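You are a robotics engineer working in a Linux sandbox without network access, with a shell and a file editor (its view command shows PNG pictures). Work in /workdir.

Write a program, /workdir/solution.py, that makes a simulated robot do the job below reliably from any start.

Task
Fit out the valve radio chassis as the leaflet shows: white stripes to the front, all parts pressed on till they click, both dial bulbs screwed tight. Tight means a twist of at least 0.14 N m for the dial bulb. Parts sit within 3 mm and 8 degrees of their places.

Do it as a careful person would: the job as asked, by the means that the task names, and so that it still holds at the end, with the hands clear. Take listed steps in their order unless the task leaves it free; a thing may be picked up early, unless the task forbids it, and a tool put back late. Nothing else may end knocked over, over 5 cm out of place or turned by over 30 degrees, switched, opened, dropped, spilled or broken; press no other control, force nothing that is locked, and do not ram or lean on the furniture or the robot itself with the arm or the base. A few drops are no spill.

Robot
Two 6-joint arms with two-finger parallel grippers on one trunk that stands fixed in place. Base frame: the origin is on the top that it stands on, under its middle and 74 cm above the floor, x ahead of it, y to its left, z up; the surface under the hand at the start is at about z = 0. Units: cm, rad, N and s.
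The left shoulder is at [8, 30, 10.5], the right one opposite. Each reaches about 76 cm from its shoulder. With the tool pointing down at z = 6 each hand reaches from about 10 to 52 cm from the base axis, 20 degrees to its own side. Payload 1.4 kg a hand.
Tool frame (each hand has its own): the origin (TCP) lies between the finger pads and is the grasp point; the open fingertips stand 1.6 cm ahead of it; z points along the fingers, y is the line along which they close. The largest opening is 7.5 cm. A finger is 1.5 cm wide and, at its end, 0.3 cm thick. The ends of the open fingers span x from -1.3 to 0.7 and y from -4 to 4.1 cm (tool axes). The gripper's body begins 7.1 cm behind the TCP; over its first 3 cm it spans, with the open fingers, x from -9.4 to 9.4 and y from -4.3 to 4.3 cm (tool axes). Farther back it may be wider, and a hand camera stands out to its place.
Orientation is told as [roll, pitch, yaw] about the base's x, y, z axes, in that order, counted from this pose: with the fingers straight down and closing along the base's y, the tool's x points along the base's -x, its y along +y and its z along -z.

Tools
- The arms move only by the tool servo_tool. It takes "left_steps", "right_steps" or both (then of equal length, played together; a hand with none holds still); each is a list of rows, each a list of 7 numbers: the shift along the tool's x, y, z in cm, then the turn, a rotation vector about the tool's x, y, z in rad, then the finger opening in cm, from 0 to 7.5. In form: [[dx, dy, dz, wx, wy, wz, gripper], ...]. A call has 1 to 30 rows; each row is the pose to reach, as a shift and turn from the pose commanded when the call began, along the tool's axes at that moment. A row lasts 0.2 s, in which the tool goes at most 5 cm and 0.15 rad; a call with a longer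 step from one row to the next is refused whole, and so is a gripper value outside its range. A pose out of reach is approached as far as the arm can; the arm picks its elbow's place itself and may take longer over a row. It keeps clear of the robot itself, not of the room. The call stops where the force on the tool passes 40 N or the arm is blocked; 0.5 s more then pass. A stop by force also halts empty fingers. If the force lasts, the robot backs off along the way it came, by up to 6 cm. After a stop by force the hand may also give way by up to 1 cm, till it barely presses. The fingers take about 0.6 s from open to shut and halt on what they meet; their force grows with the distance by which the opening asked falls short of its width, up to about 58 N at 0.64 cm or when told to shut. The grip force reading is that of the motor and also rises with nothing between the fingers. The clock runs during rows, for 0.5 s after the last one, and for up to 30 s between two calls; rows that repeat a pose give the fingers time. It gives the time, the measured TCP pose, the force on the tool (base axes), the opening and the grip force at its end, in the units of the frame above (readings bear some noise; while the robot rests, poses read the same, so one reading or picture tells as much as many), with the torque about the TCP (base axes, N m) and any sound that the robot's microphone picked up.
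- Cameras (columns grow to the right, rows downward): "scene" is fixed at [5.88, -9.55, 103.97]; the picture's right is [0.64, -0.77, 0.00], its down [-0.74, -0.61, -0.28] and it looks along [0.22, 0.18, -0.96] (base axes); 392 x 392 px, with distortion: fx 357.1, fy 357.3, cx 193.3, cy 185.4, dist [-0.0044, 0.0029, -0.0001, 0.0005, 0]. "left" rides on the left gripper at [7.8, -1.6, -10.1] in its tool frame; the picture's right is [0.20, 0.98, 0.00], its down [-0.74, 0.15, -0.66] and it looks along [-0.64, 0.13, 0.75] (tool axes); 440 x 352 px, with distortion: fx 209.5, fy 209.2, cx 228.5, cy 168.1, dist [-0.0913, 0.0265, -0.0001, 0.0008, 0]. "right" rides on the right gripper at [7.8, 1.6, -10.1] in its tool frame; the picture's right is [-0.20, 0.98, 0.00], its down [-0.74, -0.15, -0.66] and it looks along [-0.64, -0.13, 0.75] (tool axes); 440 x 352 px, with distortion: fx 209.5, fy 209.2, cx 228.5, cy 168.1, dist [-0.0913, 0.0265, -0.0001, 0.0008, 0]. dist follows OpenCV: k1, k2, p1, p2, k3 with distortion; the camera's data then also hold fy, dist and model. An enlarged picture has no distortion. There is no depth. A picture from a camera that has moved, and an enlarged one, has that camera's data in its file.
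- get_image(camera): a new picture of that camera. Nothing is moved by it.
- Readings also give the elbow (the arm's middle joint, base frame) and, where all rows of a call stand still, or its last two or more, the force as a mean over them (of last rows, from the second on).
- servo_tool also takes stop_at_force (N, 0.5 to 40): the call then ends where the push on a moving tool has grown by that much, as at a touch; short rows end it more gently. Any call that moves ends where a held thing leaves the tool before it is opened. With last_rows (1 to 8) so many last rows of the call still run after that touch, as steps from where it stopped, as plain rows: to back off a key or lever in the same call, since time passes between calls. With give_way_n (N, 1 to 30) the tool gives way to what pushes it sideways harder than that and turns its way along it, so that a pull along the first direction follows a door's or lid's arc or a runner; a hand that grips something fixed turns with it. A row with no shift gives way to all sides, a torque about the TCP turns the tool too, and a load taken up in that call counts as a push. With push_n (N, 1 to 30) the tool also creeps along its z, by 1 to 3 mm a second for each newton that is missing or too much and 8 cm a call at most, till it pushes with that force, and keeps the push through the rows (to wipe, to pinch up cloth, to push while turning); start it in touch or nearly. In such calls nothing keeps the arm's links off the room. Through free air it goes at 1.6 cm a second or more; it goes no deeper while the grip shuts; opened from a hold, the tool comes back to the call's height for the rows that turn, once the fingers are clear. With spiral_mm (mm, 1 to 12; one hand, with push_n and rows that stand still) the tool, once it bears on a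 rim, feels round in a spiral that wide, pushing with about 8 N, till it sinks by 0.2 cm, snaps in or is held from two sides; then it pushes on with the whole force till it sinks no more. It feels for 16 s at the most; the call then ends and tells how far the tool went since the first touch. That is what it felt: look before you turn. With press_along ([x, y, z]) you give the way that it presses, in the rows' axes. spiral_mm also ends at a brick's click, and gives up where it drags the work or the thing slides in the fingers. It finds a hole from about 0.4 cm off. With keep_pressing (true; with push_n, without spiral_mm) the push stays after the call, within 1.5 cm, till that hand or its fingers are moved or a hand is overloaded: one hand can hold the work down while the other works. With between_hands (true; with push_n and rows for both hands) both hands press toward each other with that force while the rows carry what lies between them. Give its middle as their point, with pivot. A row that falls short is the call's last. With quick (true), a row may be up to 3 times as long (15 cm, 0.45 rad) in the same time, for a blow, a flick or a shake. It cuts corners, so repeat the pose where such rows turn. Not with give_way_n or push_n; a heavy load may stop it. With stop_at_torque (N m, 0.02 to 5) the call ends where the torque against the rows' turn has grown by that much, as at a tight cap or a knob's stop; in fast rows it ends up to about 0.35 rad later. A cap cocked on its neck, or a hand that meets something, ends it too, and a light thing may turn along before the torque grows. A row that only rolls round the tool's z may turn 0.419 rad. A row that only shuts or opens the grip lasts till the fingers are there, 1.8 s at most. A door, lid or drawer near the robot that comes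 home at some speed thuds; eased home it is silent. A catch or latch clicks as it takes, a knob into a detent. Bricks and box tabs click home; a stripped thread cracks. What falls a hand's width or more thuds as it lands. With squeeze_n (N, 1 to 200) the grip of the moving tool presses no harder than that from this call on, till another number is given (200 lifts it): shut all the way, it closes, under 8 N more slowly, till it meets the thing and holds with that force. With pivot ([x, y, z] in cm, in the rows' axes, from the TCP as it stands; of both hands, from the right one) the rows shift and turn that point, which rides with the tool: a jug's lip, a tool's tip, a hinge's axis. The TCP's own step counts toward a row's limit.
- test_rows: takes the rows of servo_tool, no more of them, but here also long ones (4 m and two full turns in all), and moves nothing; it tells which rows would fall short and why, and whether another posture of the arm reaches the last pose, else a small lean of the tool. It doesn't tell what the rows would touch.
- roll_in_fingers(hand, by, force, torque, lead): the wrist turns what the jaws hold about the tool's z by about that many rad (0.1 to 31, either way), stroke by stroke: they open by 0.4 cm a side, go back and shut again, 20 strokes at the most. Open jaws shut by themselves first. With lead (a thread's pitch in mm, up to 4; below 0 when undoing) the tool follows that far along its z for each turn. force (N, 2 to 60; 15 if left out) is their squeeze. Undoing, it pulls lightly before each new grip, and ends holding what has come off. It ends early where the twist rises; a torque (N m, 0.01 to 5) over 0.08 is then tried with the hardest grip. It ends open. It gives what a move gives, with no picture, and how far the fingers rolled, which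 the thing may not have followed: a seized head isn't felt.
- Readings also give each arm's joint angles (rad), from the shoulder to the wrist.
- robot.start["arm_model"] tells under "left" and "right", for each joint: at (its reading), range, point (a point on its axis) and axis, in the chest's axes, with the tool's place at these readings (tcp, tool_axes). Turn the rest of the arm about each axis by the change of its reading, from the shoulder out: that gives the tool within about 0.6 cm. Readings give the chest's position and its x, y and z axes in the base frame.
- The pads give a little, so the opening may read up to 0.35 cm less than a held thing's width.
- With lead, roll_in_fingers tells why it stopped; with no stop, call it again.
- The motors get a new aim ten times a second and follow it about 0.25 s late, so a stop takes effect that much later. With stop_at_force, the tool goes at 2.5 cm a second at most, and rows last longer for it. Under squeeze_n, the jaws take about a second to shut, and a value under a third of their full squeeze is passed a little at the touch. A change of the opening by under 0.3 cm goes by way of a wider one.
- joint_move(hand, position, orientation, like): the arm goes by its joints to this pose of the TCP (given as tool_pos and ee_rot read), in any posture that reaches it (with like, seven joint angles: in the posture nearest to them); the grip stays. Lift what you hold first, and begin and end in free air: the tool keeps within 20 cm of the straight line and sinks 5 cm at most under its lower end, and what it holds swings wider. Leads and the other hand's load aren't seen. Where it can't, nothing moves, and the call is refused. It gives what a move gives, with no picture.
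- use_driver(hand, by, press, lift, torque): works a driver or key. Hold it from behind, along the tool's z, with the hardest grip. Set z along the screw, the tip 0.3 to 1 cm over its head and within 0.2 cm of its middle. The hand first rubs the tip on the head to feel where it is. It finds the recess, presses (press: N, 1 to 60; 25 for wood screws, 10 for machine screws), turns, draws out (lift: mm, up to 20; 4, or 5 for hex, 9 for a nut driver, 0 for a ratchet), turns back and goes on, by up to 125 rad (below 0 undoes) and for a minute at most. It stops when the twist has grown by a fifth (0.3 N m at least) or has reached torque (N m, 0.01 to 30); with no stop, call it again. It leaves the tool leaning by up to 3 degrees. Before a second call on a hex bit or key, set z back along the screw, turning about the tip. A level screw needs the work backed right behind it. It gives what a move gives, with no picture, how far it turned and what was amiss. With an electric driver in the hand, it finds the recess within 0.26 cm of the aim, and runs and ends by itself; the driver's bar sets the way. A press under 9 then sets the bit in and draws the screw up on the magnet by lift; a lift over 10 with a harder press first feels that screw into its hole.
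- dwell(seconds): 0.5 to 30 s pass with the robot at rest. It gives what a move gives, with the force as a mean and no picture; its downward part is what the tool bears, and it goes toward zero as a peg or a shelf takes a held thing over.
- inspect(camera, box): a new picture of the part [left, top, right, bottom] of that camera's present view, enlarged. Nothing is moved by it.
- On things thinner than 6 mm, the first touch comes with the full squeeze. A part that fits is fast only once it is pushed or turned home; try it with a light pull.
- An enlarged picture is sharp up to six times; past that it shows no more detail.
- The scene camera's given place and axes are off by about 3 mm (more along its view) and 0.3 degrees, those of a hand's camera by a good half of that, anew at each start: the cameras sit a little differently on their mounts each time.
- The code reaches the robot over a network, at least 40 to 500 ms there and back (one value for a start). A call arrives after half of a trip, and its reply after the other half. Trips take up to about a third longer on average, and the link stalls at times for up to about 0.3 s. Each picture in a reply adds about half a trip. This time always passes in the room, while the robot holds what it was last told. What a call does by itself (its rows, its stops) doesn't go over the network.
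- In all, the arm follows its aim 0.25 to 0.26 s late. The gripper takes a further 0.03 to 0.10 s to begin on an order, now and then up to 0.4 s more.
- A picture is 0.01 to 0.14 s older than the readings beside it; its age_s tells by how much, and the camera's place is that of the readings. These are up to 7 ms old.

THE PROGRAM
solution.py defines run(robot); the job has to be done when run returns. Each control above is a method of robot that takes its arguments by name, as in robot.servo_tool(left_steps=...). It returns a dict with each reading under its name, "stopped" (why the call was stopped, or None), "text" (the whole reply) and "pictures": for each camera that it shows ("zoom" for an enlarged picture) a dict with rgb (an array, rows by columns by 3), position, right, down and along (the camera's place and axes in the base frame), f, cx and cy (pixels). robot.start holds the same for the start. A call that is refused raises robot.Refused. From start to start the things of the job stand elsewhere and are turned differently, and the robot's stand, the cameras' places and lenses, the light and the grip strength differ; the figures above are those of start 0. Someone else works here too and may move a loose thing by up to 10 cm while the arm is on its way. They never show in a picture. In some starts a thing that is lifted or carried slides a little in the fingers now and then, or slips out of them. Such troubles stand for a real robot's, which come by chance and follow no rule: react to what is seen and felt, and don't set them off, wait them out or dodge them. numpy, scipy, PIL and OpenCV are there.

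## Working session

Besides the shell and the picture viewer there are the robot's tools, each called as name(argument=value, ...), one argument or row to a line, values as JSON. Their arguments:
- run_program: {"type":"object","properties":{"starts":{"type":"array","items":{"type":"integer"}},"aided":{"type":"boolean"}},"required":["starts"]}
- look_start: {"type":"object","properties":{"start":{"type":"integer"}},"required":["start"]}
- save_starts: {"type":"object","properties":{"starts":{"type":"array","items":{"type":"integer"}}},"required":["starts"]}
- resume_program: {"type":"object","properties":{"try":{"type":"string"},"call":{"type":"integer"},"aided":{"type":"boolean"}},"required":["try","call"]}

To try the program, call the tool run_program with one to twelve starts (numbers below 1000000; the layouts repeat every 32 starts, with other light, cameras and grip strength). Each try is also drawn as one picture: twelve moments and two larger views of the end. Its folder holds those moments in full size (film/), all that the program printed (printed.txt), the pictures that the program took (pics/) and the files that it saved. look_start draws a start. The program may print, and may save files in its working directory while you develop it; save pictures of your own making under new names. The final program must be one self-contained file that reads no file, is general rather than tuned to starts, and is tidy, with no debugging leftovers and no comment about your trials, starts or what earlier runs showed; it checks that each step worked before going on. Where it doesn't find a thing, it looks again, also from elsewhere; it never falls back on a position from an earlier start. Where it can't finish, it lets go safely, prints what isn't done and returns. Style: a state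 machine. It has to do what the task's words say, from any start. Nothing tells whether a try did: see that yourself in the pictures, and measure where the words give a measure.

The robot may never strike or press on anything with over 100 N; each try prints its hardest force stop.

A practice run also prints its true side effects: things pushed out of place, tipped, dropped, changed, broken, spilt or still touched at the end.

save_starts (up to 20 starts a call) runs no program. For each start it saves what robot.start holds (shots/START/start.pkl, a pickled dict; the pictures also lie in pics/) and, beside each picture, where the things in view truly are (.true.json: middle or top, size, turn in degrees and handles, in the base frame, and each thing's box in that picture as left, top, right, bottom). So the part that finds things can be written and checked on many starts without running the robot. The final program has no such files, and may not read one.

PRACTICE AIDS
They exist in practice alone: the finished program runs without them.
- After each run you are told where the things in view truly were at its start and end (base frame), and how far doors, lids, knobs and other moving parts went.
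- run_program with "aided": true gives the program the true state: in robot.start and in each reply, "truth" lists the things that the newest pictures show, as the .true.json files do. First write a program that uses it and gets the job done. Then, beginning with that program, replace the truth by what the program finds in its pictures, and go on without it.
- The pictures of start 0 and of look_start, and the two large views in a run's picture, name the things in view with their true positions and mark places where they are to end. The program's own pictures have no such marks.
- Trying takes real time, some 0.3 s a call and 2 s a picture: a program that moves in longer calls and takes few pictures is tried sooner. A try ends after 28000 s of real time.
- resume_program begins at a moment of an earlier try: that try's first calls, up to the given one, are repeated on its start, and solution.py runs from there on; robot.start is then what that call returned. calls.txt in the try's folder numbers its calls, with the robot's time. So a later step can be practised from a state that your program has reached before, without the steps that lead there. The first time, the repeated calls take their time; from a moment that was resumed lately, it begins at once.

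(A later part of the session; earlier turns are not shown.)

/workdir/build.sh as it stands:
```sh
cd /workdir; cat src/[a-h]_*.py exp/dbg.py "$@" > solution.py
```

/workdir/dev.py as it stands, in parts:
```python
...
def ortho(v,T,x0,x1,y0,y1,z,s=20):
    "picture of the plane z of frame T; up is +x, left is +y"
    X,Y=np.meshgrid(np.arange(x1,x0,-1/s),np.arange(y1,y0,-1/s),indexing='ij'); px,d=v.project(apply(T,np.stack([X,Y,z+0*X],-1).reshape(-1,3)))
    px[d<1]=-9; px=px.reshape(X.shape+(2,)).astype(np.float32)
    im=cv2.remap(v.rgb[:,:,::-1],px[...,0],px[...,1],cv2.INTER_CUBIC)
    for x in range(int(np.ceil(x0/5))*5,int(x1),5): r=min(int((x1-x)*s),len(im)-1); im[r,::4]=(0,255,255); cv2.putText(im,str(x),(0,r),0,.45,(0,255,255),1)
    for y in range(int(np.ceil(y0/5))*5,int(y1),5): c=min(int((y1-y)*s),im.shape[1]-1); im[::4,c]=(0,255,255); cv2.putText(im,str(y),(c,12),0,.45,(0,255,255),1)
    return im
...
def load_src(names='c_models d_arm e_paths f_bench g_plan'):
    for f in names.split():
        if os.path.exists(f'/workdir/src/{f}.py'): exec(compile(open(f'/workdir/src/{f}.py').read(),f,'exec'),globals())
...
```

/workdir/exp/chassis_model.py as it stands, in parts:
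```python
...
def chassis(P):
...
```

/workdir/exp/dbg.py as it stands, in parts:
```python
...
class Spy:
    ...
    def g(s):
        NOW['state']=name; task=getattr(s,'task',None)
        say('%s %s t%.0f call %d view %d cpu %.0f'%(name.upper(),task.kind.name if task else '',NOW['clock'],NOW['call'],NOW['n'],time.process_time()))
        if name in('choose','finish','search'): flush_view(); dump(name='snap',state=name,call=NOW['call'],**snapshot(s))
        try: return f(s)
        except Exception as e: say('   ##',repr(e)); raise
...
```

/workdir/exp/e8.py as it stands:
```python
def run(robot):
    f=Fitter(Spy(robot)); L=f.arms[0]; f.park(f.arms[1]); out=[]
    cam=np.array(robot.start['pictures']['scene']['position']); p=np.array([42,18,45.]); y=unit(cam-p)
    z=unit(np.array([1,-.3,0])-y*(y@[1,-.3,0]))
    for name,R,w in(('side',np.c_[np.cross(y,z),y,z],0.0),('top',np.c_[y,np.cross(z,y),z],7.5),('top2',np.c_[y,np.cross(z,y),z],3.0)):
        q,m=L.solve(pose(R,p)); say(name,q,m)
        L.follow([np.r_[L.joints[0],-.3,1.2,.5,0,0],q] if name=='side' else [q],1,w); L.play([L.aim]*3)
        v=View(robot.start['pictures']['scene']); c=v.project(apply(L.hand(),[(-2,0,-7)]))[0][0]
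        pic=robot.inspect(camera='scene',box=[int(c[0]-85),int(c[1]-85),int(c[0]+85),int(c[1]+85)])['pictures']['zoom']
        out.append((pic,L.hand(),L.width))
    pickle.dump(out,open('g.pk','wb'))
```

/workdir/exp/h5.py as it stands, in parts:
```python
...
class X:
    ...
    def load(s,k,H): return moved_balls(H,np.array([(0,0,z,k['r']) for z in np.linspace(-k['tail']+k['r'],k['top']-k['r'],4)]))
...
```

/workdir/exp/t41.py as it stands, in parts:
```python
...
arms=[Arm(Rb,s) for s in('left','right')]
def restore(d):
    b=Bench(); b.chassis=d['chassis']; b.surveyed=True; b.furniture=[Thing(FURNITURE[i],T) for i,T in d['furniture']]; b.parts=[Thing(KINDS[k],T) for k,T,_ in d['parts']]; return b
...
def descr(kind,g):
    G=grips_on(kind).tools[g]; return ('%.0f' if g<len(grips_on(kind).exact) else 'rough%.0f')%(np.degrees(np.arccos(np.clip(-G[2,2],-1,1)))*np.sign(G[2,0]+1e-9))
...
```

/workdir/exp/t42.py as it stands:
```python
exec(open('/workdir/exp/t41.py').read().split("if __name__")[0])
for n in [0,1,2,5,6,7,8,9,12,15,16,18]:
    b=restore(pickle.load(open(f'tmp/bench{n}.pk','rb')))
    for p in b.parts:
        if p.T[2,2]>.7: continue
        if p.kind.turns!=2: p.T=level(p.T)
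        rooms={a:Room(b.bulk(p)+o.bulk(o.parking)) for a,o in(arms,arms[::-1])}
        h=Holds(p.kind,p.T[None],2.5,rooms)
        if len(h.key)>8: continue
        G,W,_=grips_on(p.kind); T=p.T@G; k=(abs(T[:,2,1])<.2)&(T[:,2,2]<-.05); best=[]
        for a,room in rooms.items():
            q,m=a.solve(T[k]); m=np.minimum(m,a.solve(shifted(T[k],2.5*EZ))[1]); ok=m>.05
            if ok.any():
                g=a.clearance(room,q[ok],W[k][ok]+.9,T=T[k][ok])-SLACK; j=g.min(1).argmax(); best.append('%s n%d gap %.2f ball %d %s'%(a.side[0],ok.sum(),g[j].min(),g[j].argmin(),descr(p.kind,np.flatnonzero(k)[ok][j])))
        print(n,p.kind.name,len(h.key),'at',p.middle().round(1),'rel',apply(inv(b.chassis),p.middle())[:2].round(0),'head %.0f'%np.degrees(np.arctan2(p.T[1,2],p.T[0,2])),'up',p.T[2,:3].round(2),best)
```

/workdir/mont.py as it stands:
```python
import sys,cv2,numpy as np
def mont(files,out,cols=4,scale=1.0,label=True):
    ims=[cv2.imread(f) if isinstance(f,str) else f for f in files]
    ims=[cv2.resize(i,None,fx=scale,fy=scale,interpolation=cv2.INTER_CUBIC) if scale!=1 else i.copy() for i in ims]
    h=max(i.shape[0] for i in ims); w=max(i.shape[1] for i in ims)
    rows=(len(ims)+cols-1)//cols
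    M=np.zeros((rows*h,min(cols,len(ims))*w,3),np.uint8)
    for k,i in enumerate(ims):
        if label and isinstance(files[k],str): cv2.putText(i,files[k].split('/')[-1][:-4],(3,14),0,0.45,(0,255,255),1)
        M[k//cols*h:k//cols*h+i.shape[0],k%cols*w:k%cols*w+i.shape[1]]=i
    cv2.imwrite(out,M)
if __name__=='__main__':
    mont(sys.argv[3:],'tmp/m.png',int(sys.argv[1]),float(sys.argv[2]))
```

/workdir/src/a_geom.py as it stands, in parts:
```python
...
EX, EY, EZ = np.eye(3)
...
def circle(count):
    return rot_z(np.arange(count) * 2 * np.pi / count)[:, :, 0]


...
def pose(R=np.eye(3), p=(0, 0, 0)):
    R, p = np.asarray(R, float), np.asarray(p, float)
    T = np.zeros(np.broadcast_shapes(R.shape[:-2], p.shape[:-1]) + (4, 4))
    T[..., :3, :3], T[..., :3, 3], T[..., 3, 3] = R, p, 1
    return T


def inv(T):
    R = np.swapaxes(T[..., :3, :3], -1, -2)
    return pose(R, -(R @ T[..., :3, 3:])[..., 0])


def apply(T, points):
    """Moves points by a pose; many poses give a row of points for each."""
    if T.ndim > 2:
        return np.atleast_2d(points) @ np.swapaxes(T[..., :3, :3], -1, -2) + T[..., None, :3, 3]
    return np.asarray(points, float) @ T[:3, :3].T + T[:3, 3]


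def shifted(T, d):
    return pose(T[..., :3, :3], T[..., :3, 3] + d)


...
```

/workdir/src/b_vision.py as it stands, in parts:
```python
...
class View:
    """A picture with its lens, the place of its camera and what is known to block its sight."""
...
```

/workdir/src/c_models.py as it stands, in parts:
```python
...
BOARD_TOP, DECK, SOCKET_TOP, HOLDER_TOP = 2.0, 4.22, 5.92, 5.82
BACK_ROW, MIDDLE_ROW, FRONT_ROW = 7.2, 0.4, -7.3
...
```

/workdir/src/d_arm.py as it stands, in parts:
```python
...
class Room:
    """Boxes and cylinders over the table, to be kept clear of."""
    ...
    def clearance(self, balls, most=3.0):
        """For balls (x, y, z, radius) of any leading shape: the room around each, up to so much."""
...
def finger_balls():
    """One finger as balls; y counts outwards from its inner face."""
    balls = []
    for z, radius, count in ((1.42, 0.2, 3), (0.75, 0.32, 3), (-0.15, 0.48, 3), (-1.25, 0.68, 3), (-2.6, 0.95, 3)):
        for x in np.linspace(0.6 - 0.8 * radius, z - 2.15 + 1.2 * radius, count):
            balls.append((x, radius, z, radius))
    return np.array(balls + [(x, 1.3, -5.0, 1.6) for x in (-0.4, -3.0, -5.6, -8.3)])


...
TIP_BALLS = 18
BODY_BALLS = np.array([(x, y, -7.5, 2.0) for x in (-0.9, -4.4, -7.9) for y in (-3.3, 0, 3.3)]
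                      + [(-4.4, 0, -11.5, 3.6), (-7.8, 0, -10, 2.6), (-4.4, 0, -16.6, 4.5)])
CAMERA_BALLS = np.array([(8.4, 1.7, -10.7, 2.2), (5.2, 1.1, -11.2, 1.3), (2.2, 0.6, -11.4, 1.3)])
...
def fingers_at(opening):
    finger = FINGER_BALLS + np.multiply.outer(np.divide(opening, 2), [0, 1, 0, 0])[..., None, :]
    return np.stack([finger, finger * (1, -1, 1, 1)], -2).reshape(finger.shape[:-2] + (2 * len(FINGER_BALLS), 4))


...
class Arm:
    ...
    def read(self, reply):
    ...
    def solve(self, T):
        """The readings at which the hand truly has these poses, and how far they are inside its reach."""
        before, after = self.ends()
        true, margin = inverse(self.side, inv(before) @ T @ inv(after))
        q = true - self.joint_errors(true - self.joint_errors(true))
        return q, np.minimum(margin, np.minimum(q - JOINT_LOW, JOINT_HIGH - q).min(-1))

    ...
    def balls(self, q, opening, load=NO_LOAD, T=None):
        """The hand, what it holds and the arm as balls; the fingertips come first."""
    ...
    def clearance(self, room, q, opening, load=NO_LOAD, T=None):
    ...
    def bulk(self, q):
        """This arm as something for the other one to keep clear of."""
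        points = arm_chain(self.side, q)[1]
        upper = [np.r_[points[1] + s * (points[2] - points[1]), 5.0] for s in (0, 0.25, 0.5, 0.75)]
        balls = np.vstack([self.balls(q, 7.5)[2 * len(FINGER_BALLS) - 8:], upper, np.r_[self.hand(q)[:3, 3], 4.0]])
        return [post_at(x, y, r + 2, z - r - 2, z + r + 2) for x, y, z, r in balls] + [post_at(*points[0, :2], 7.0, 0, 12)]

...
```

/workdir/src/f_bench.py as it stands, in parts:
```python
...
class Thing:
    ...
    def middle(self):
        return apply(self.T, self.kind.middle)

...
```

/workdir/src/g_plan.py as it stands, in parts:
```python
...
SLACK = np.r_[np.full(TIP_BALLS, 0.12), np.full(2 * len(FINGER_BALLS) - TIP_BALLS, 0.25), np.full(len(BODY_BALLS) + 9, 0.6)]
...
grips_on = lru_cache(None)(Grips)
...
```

run_program(
  starts=[0],
)

```text
start 0: the program crashed; ended at 14 s after 5 calls; force stops 0; side effects: none; picture: runs/015_start0/film.png
truly, at the start (base frame, cm): valve radio chassis middle [30.0, 12.0, 4.4], turned -90.0 degrees; red valve middle [23.1, 33.4, 5.8], turned -113.0 degrees; gold valve middle [29.3, 40.6, 5.8], turned -103.0 degrees; clear glass valve middle [29.5, 33.6, 6.2], turned -58.0 degrees; black valve middle [35.7, 40.9, 6.0], turned -118.0 degrees; green coil middle [13.4, -0.5, 3.1], turned 108.0 degrees; yellow coil middle [63.5, -18.5, 3.1], turned -135.0 degrees; purple coil middle [45.8, 9.6, 3.1], turned -21.0 degrees; screening can middle [42.1, 41.1, 5.6], turned -88.0 degrees; screening can middle [16.8, 33.1, 5.6], turned -88.0 degrees; blue capacitor middle [50.8, 26.0, 1.5], turned 169.0 degrees; blue capacitor middle [44.0, 22.4, 1.5], turned 146.0 degrees; dial bulb middle [28.4, -10.0, 2.7], turned -90.0 degrees; dial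 bulb middle [28.4, -17.0, 2.7], turned -90.0 degrees; brown fluted knob middle [24.3, -12.2, 3.0], turned -74.0 degrees; brown fluted knob middle [20.5, -18.8, 3.0], turned 106.0 degrees
truly, at the end (base frame, cm): valve radio chassis middle [30.0, 12.0, 4.4], turned -90.0 degrees; red valve middle [23.1, 33.4, 5.8], turned -113.0 degrees; gold valve middle [29.3, 40.6, 5.8], turned -103.0 degrees; clear glass valve middle [29.5, 33.6, 6.2], turned -58.0 degrees; black valve middle [35.7, 40.9, 6.0], turned -118.0 degrees; green coil middle [13.4, -0.5, 3.1], turned 108.0 degrees; yellow coil middle [63.5, -18.5, 3.1], turned -135.0 degrees; purple coil middle [45.8, 9.6, 3.1], turned -21.0 degrees; screening can middle [42.1, 41.1, 5.6], turned -88.0 degrees; screening can middle [16.5, 40.1, 5.6], turned -88.0 degrees; screening can middle [16.8, 33.1, 5.6], turned -88.0 degrees; blue capacitor middle [50.8, 26.0, 1.5], turned 169.0 degrees; blue capacitor middle [44.0, 22.4, 1.5], turned 146.0 degrees; dial bulb middle [28.4, -10.0, 2.7], turned -90.0 degrees; dial bulb middle [28.4, -17.0, 2.7], turned -90.0 degrees; brown fluted knob middle [24.3, -12.2, 3.0], turned -74.0 degrees
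Traceback (most recent call last):
  File "solution.py", line 1809, in run
    pic=robot.inspect(camera='scene',box=[int(c[0]-85),int(c[1]-85),int(c[0]+85),int(c[1]+85)])['pictures']['zoom']
        ~~~~~~~~~~~~~^^^^^^^^^^^^^^^^^^^^^^^^^^^^^^^^^^^^^^^^^^^^^^^^^^^^^^^^^^^^^^^^^^^^^^^^^^
Refused: -11 is not a number from 0 to 392
```

```bash
cd /workdir && sed -i 's/c=v.project(apply(L.hand(),\[(-2,0,-7)\]))\[0\]\[0\]/c=np.clip(v.project(apply(L.hand(),[(-2,0,-7)]))[0][0],86,300)/; s/p=np.array(\[42,18,45.\])/p=np.array([40,8,45.])/' exp/e8.py && sh build.sh exp/e8.py; python - <<'E'
import json,glob
for n in range(32):
    try: T=json.load(open(f'/workdir/shots/{n}/pics/000_scene.true.json'))['things']
    except: continue
    print(n,[int(t['yaw']+90) for t in T if 'valve' in t['name'] and 'chassis' not in t['name']],end='; ')
E
```

```text
0 [-23, -13, 32, -28]; 1 [20, -25, -15, 30, -30]; 2 [21, -24, -14, 31, -29]; 3 [20, -25, -15, 30, -30]; 4 [20, -25, -15, 34, -30]; 5 [19, -26, -16, 29, -31]; 6 [20, -25, -15, 30, -30]; 7 [-25, -15, 30, -30]; 8 [17, -28, -18, 27, -33]; 9 [20, -25, -15, 30, -30]; 10 [21, -24, -14, 31, -29]; 12 [20, -25, -15, 30, -30]; 13 [17, -28, -18, 27, -33]; 14 [16, -29, -19, 26, -34]; 15 [20, -25, -15, 30, -30]; 16 [20, -25, -15, 30, -30]; 17 [19, -26, -16, 29, -31]; 18 [20, -25, -15, 30, -30]; 19 [20, -25, -15, 30, -30]; 20 [20, -25, -15, 30, -30]; 21 [20, -25, -15, 30, -30]; 22 [20, -25, -15, 30, -30]; 23 [22, -23, -13, 32, -28]; 24 [20, -25, -15, 30, -30]; 26 [20, -25, -15, 30, -30]; 27 [18, -27, -17, 28, -32]; 28 [-25, -15, 30, -30]; 29 [20, -25, -15, 30, -30]; 30 [22, -23, -13, 32, -28]; 31 [19, -26, -16, 29, -31]; 
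```

run_program(
  starts=[0],
)

```text
start 0: the program ran to its end; ended at 26 s after 12 calls; force stops 0; side effects: none; picture: runs/016_start0/film.png
truly, at the start (base frame, cm): valve radio chassis middle [30.0, 12.0, 4.4], turned -90.0 degrees; red valve middle [23.1, 33.4, 5.8], turned -113.0 degrees; gold valve middle [29.3, 40.6, 5.8], turned -103.0 degrees; clear glass valve middle [29.5, 33.6, 6.2], turned -58.0 degrees; black valve middle [35.7, 40.9, 6.0], turned -118.0 degrees; green coil middle [13.4, -0.5, 3.1], turned 108.0 degrees; yellow coil middle [63.5, -18.5, 3.1], turned -135.0 degrees; purple coil middle [45.8, 9.6, 3.1], turned -21.0 degrees; screening can middle [42.1, 41.1, 5.6], turned -88.0 degrees; screening can middle [16.8, 33.1, 5.6], turned -88.0 degrees; blue capacitor middle [50.8, 26.0, 1.5], turned 169.0 degrees; blue capacitor middle [44.0, 22.4, 1.5], turned 146.0 degrees; dial bulb middle [28.4, -10.0, 2.7], turned -90.0 degrees; dial bulb middle [28.4, -17.0, 2.7], turned -90.0 degrees; brown fluted knob middle [24.3, -12.2, 3.0], turned -74.0 degrees; brown fluted knob middle [20.5, -18.8, 3.0], turned 106.0 degrees
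truly, at the end (base frame, cm): valve radio chassis middle [30.0, 12.0, 4.4], turned -90.0 degrees; red valve middle [22.9, 40.4, 5.8], turned -68.0 degrees; gold valve middle [29.3, 40.6, 5.8], turned -103.0 degrees; clear glass valve middle [29.5, 33.6, 6.2], turned -58.0 degrees; black valve middle [35.7, 40.9, 6.0], turned -118.0 degrees; green coil middle [13.4, -0.5, 3.1], turned 108.0 degrees; yellow coil middle [63.5, -18.5, 3.1], turned -135.0 degrees; purple coil middle [45.8, 9.6, 3.1], turned -21.0 degrees; screening can middle [42.1, 41.1, 5.6], turned -88.0 degrees; screening can middle [16.8, 33.1, 5.6], turned -88.0 degrees; blue capacitor middle [50.8, 26.0, 1.5], turned 169.0 degrees; blue capacitor middle [44.0, 22.4, 1.5], turned 146.0 degrees; dial bulb middle [28.4, -10.0, 2.7], turned -90.0 degrees; dial bulb middle [28.4, -17.0, 2.7], turned -90.0 degrees; brown fluted knob middle [24.3, -12.2, 3.0], turned -74.0 degrees; brown fluted knob middle [20.5, -18.8, 3.0], turned 106.0 degrees
```

```bash
cd /workdir && cat > exp/t47.py <<'E'
exec(open('/workdir/dev.py').read()); load_src(); ims=[]
for k,(pic,T,w) in enumerate(pickle.load(open('runs/016_start0/g.pk','rb'))):
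    v=View(pic); s=18
    # plane through the tool: columns along -z, rows along x (side) or y (top)
    F=T@pose(np.c_[EX,EZ,-EY]) if k==0 else T@pose(np.c_[EY,EZ,EX])
    im=ortho(v,F,-13,13,-20,4,0,s)
    B=np.vstack([fingers_at(w),BODY_BALLS,CAMERA_BALLS*(1,-1,1,1)]); c=apply(inv(F)@T,B[:,:3])
    for (a,b,_),r in zip(c,B[:,3]): cv2.circle(im,(int((4-b)*s),int((13-a)*s)),int(r*s),(0,0,255),1,cv2.LINE_AA)
    ims.append(im)
mont(ims,'tmp/x.png',3,1)
E
python exp/t47.py
```

```text
(no output)
```

View /workdir/tmp/x.png

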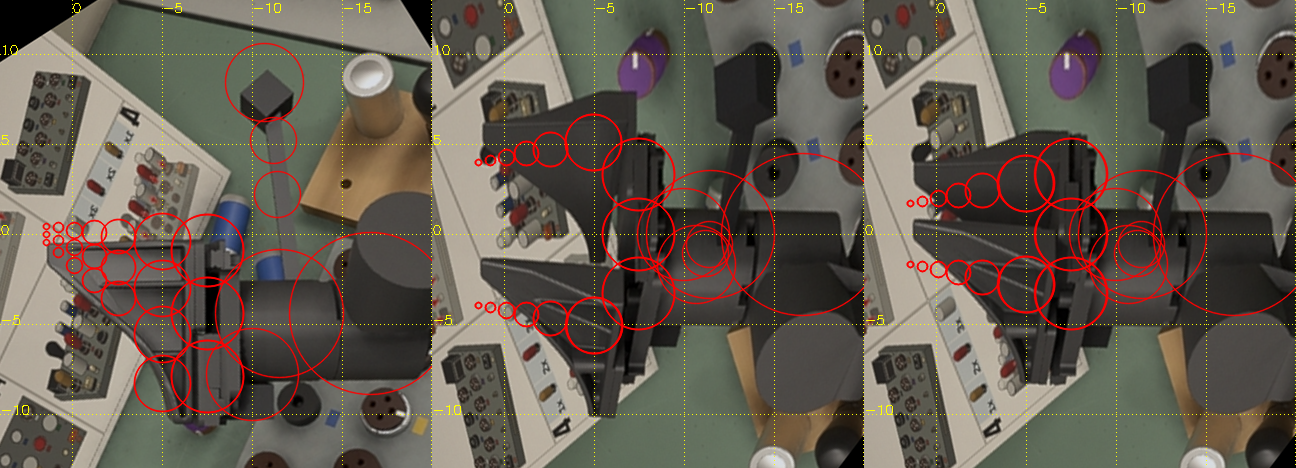

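```bash
cd /workdir && python - <<'E'
s=open('src/d_arm.py').read()
s=s.replace("[(x, 1.3, -5.0, 1.6) for x in (-0.4, -3.0, -5.6, -8.3)])","[(x, 1.35, z, 1.4) for x, z in ((-0.6, -4.6), (-2.8, -4.6), (-5.0, -4.9), (-0.6, -6.4), (-8.0, -7.0))])")
s=s.replace('''BODY_BALLS = np.array([(x, y, -7.5, 2.0) for x in (-0.9, -4.4, -7.9) for y in (-3.3, 0, 3.3)]
                      + [(-4.4, 0, -11.5, 3.6), (-7.8, 0, -10, 2.6), (-4.4, 0, -16.6, 4.5)])''','''BODY_BALLS = np.array([(x, y, -8.3, 1.6) for x in (-0.8, -4.4, -7.9) for y in (-2.9, 0, 2.9)]
                      + [(-4.4, 0, -11.5, 3.4), (-7.6, 0, -10.3, 2.1), (-4.4, 0, -16.6, 4.3)])''')
open('src/d_arm.py','w').write(s)
E
export OMP_NUM_THREADS=1 OPENBLAS_NUM_THREADS=1; (python exp/t41.py 0 1 2 5 6 7 8 > tmp/a.txt 2>&1 & python exp/t41.py 9 10 12 15 16 18 > tmp/b.txt 2>&1; wait); cat tmp/a.txt tmp/b.txt | sed 's/captor/cap/g'; python exp/t42.py 2>&1 | tail -3
```

```text
0 | 16s | oraock FAIL starts 0 seats 122 | creock [r -90 c6.1>-2,-13] [l -55 c3.0] | cap [l -90 c5.6>1,47] [l -55 c2.5] | cap [l 90 c5.7>11,4] [l 48 c2.6] | yeloil [r -40 c3.3>12,-12] [l 0 c0.3]
1 | 14s | oraock [r 55 c10.0>-3,-11] [r -48 c5.8>slot29,-1] [l 0 c0.6] | creock [l 90 c5.2>13,13] [l -55 c2.9] | cap [l rough-114 c8.5>3,15] [l -55 c2.5]
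2 | 12s | oraock [l -110 c6.4>14,10] [l -70 c2.8] | creock [l rough89 c11.8>10,14] [l -48 c5.5>slot35,20] [l 0 c0.5] | cap [l -110 c6.1>3,16] [l -55 c2.5]
5 | 20s | oraock [r 90 c8.5>8,-15] [r -48 c6.1>slot33,-12] [l 0 c1.2] | creock [r 90 c5.3>11,12] [l -55 c2.9] | cap [l 90 c5.1>13,-6] [l 44 c2.5] | cap [l 70 c6.5>13,-6] [l 44 c2.8]
6 | 8s | oraock [r rough-95 c10.6>9,13] [l 70 c3.0] | creock FAIL starts 0 seats 242 | cap [l -110 c6.3>1,41] [l -55 c2.6]
7 | 26s | oraock [r -90 c8.6>8,-16] [r -48 c6.3>slot34,-10] [l -10 c1.3] | creock [r 90 c5.7>10,14] [l -48 c3.5] | cap [l 55 c3.3] | cap [l rough-99 c8.3>1,43] [l -55 c2.7] | greoil [l rough76 c11.0>-1,10] [l -55 c4.2>12,4] [l 0 c0.1]
8 | 19s | oraock [r rough90 c12.2>-3,-14] [r -48 c6.2>slot35,-5] [l -10 c1.1] | creock [r rough-124 c10.8>-1,-14] [r -55 c3.4] | cap [l 55 c4.9>slot45,39] [l 0 c0.3] | greoil [r -30 c2.7>12,12] [l 0 c0.2]
9 | 21s | oraock [r 90 c9.0>8,-16] [r -48 c6.6>slot35,-10] [l -10 c1.6] | creock [r rough-91 c9.9>-2,-14] [l -55 c3.3] | cap [l -110 c6.2>1,48] [l -55 c2.5] | cap [l 90 c5.1>13,-7] [l 44 c2.5]
10 | 13s | oraock [l -90 c5.2>7,11] [l -70 c2.8] | creock [l -90 c5.1>7,11] [l -70 c2.8] | cap [l 90 c5.1>7,69] [l 44 c2.5] | cap [l 90 c5.2>7,69] [l 44 c2.5]
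12 | 23s | oraock [l rough91 c11.6>5,16] [l -48 c6.1>slot34,-5] [l 0 c1.0] | creock [r 90 c5.2>1,-12] [r -55 c2.9] | cap [l -110 c6.4>3,15] [l -55 c2.5] | cap [l -90 c5.5>3,15] [l -55 c2.6] | greoil [r -30 c2.8>12,-4] [l 0 c0.3]
15 | 12s | oraock FAIL starts 0 seats 0 | creock [r 70 c8.9>-2,-19] [r -48 c5.6>slot30,-12] [r 0 c0.6] | cap [l -110 c6.3>1,42] [l -55 c2.5]
16 | 21s | oraock [l rough87 c13.5>7,15] [l -48 c7.2>slot36,-11] [r -40 c2.2] | creock [l 70 c9.0>7,15] [l -48 c5.7>slot36,-18] [r 0 c0.5] | cap [l -90 c5.3>2,17] [l -55 c2.5] | cap [l rough-124 c9.1>1,47] [l -55 c2.7]
18 | 13s | oraock [l rough-92 c8.7>-3,64] [l 55 c2.7] | creock [l 70 c8.9>6,66] [l -48 c5.7>slot31,14] [l 0 c0.6] | cap [l -90 c5.4>5,14] [l -55 c2.7]
  File "/workdir/exp/t42.py", line 8, in <module>
    h=Holds(p.kind,p.T[None],2.5,rooms)
TypeError: Holds.__init__() missing 1 required positional argument: 'rooms'
```

```bash
cd /workdir && cat > exp/t42.py <<'E'
exec(open('/workdir/exp/t41.py').read().split("if __name__")[0])
def why(kind,P,rooms,rise,among=None,b=None,skip=None):
    g=grips_on(kind); k=np.arange(len(g.tools)) if among is None else among; T=P@g.tools[k]; ok=((abs(T[:,2,1])<.2)|(k>=len(g.exact)))&(T[:,2,2]<-.05); k=k[ok]; T=T[ok]
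    for a,room in rooms.items():
        q,m=a.solve(T); m=np.minimum(m,a.solve(shifted(T,rise*EZ))[1]); ok=m>.025
        if not ok.any(): print('   ',a.side,'unreachable',m.max()); continue
        gp=a.clearance(room,q[ok],g.openings[k[ok]],T=T[ok])-SLACK
        for j in np.argsort(-gp.min(1))[:3]:
            ball=a.balls(q[ok][j],g.openings[k[ok][j]],T=T[ok][j])[gp[j].argmin()]
            print('   ',a.side,ok.sum(),'gap %.2f ball %d'%(gp[j].min(),gp[j].argmin()),ball.round(1),'rel',apply(inv(b.chassis),ball[:3]).round(1),descr(kind,k[ok][j]),q[ok][j].round(2))
if __name__=='__main__':
  for n,name in((6,'cream block'),(15,'orange block')):
    b=restore(pickle.load(open(f'tmp/bench{n}.pk','rb'))); p=[p for p in b.parts if p.kind.name==name][0]
    rooms={a:Room(b.bulk(p)+o.bulk(o.parking)) for a,o in(arms,arms[::-1])}
    print(n,name,p.T[:3,3],p.T[:3,2]); why(p.kind,p.T,rooms,1.8,b=b)
  print(b.chassis); why(p.kind,b.chassis@pose(p=(FRONT_ROW,14,SOCKET_TOP)),rooms,1.8,grips_on(p.kind).exact,b)
  print([(p.kind.name,apply(inv(b.chassis),p.middle()).round(0)) for p in b.parts if p.T[1,3]>30])
E
python exp/t42.py
```

```text
6 cream block [41.963 70.422  0.788] [-0.498 -0.867  0.001]
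    left 1163 gap -0.66 ball 16 [39.2 71.   2.8  0.5] rel [14.2 39.1  2.8] rough72 [ 0.79  1.03  0.7   1.14 -0.25 -0.54]
    left 1163 gap -0.74 ball 16 [39.1 71.   2.6  0.5] rel [14.1 39.1  2.6] rough72 [ 0.8   1.02  0.74  1.11 -0.21 -0.41]
    left 1163 gap -0.78 ball 16 [38.8 71.1  3.   0.5] rel [13.8 39.2  3. ] rough70 [ 0.8   0.95  0.84  1.03 -0.25 -0.48]
    right unreachable -0.25
15 orange block [56.229 -8.6    0.757] [ 0.967 -0.254  0.011]
    left 235 gap -1.42 ball 52 [ 42.2 -10.6   3.4   2.2] rel [ 18.6 -28.9   3.4] rough-133 [-0.75  1.14  0.63  0.71 -0.47 -0.64]
    left 235 gap -1.43 ball 42 [52.9 -4.5  8.1  1.6] rel [ 29.5 -22.9   8.1] rough-133 [-0.7   1.15  0.63  0.64 -0.26 -0.34]
    left 235 gap -1.47 ball 36 [53.2 -3.9  6.7  1.4] rel [ 29.8 -22.3   6.7] rough-133 [-0.71  1.04  0.85  0.52 -0.24 -0.21]
    right 1154 gap -0.10 ball 1 [ 58.2 -11.3   0.2   0.2] rel [ 34.7 -29.8   0.2] rough-101 [ 0.31  0.77  1.25  0.6  -0.35 -0.53]
    right 1154 gap -0.12 ball 1 [58.8 -9.2  0.2  0.2] rel [ 35.3 -27.7   0.2] rough-97 [ 0.3   0.8   1.23  0.57 -0.49 -0.59]
    right 1154 gap -0.14 ball 0 [54.5 -6.9  0.2  0.2] rel [ 31.1 -25.4   0.2] rough-98 [ 0.31  0.77  1.28  0.53 -0.47 -0.71]
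[[ 1.    -0.016  0.    23.041]
 [ 0.016  1.     0.    17.965]
 [ 0.     0.     1.     0.   ]
 [ 0.     0.     0.     1.   ]]
    left 191 gap -0.23 ball 30 [12.9 34.3 11.9  1.4] rel [-9.9 16.5 11.9] 20 [ 0.91 -0.36  2.42  1.36  0.22 -0.65]
    left 191 gap -0.24 ball 29 [17.6 36.6  9.   1. ] rel [-5.1 18.7  9. ] 20 [ 0.91 -0.35  2.41  1.36  0.22 -0.65]
    left 191 gap -0.24 ball 29 [17.6 36.6  9.2  1. ] rel [-5.1 18.7  9.2] 20 [ 0.91 -0.36  2.41  1.37  0.22 -0.65]
    right 32 gap -2.15 ball 34 [13.  29.4 14.7  1.4] rel [-9.9 11.6 14.7] -55 [ 1.38  0.73  1.27  0.19 -0.17 -0.12]
    right 32 gap -2.15 ball 34 [13.  29.4 14.5  1.4] rel [-9.9 11.6 14.5] -55 [ 1.38  0.73  1.28  0.18 -0.17 -0.12]
    right 32 gap -2.21 ball 34 [13.  29.6 14.4  1.4] rel [-9.9 11.7 14.4] -55 [ 1.38  0.74  1.27  0.18 -0.17 -0.12]
[('red valve', array([ 0., 22.,  8.])), ('red valve', array([ 1., 29.,  8.])), ('gold valve', array([ 7., 29.,  8.])), ('black valve', array([13., 28.,  8.])), ('screening can', array([-6., 29.,  9.])), ('screening can', array([-6., 22.,  9.])), ('screening can', array([20., 28.,  9.])), ('clear valve', array([ 7., 21.,  3.])), ('capacitor', array([-18.,  32.,   2.]))]
```

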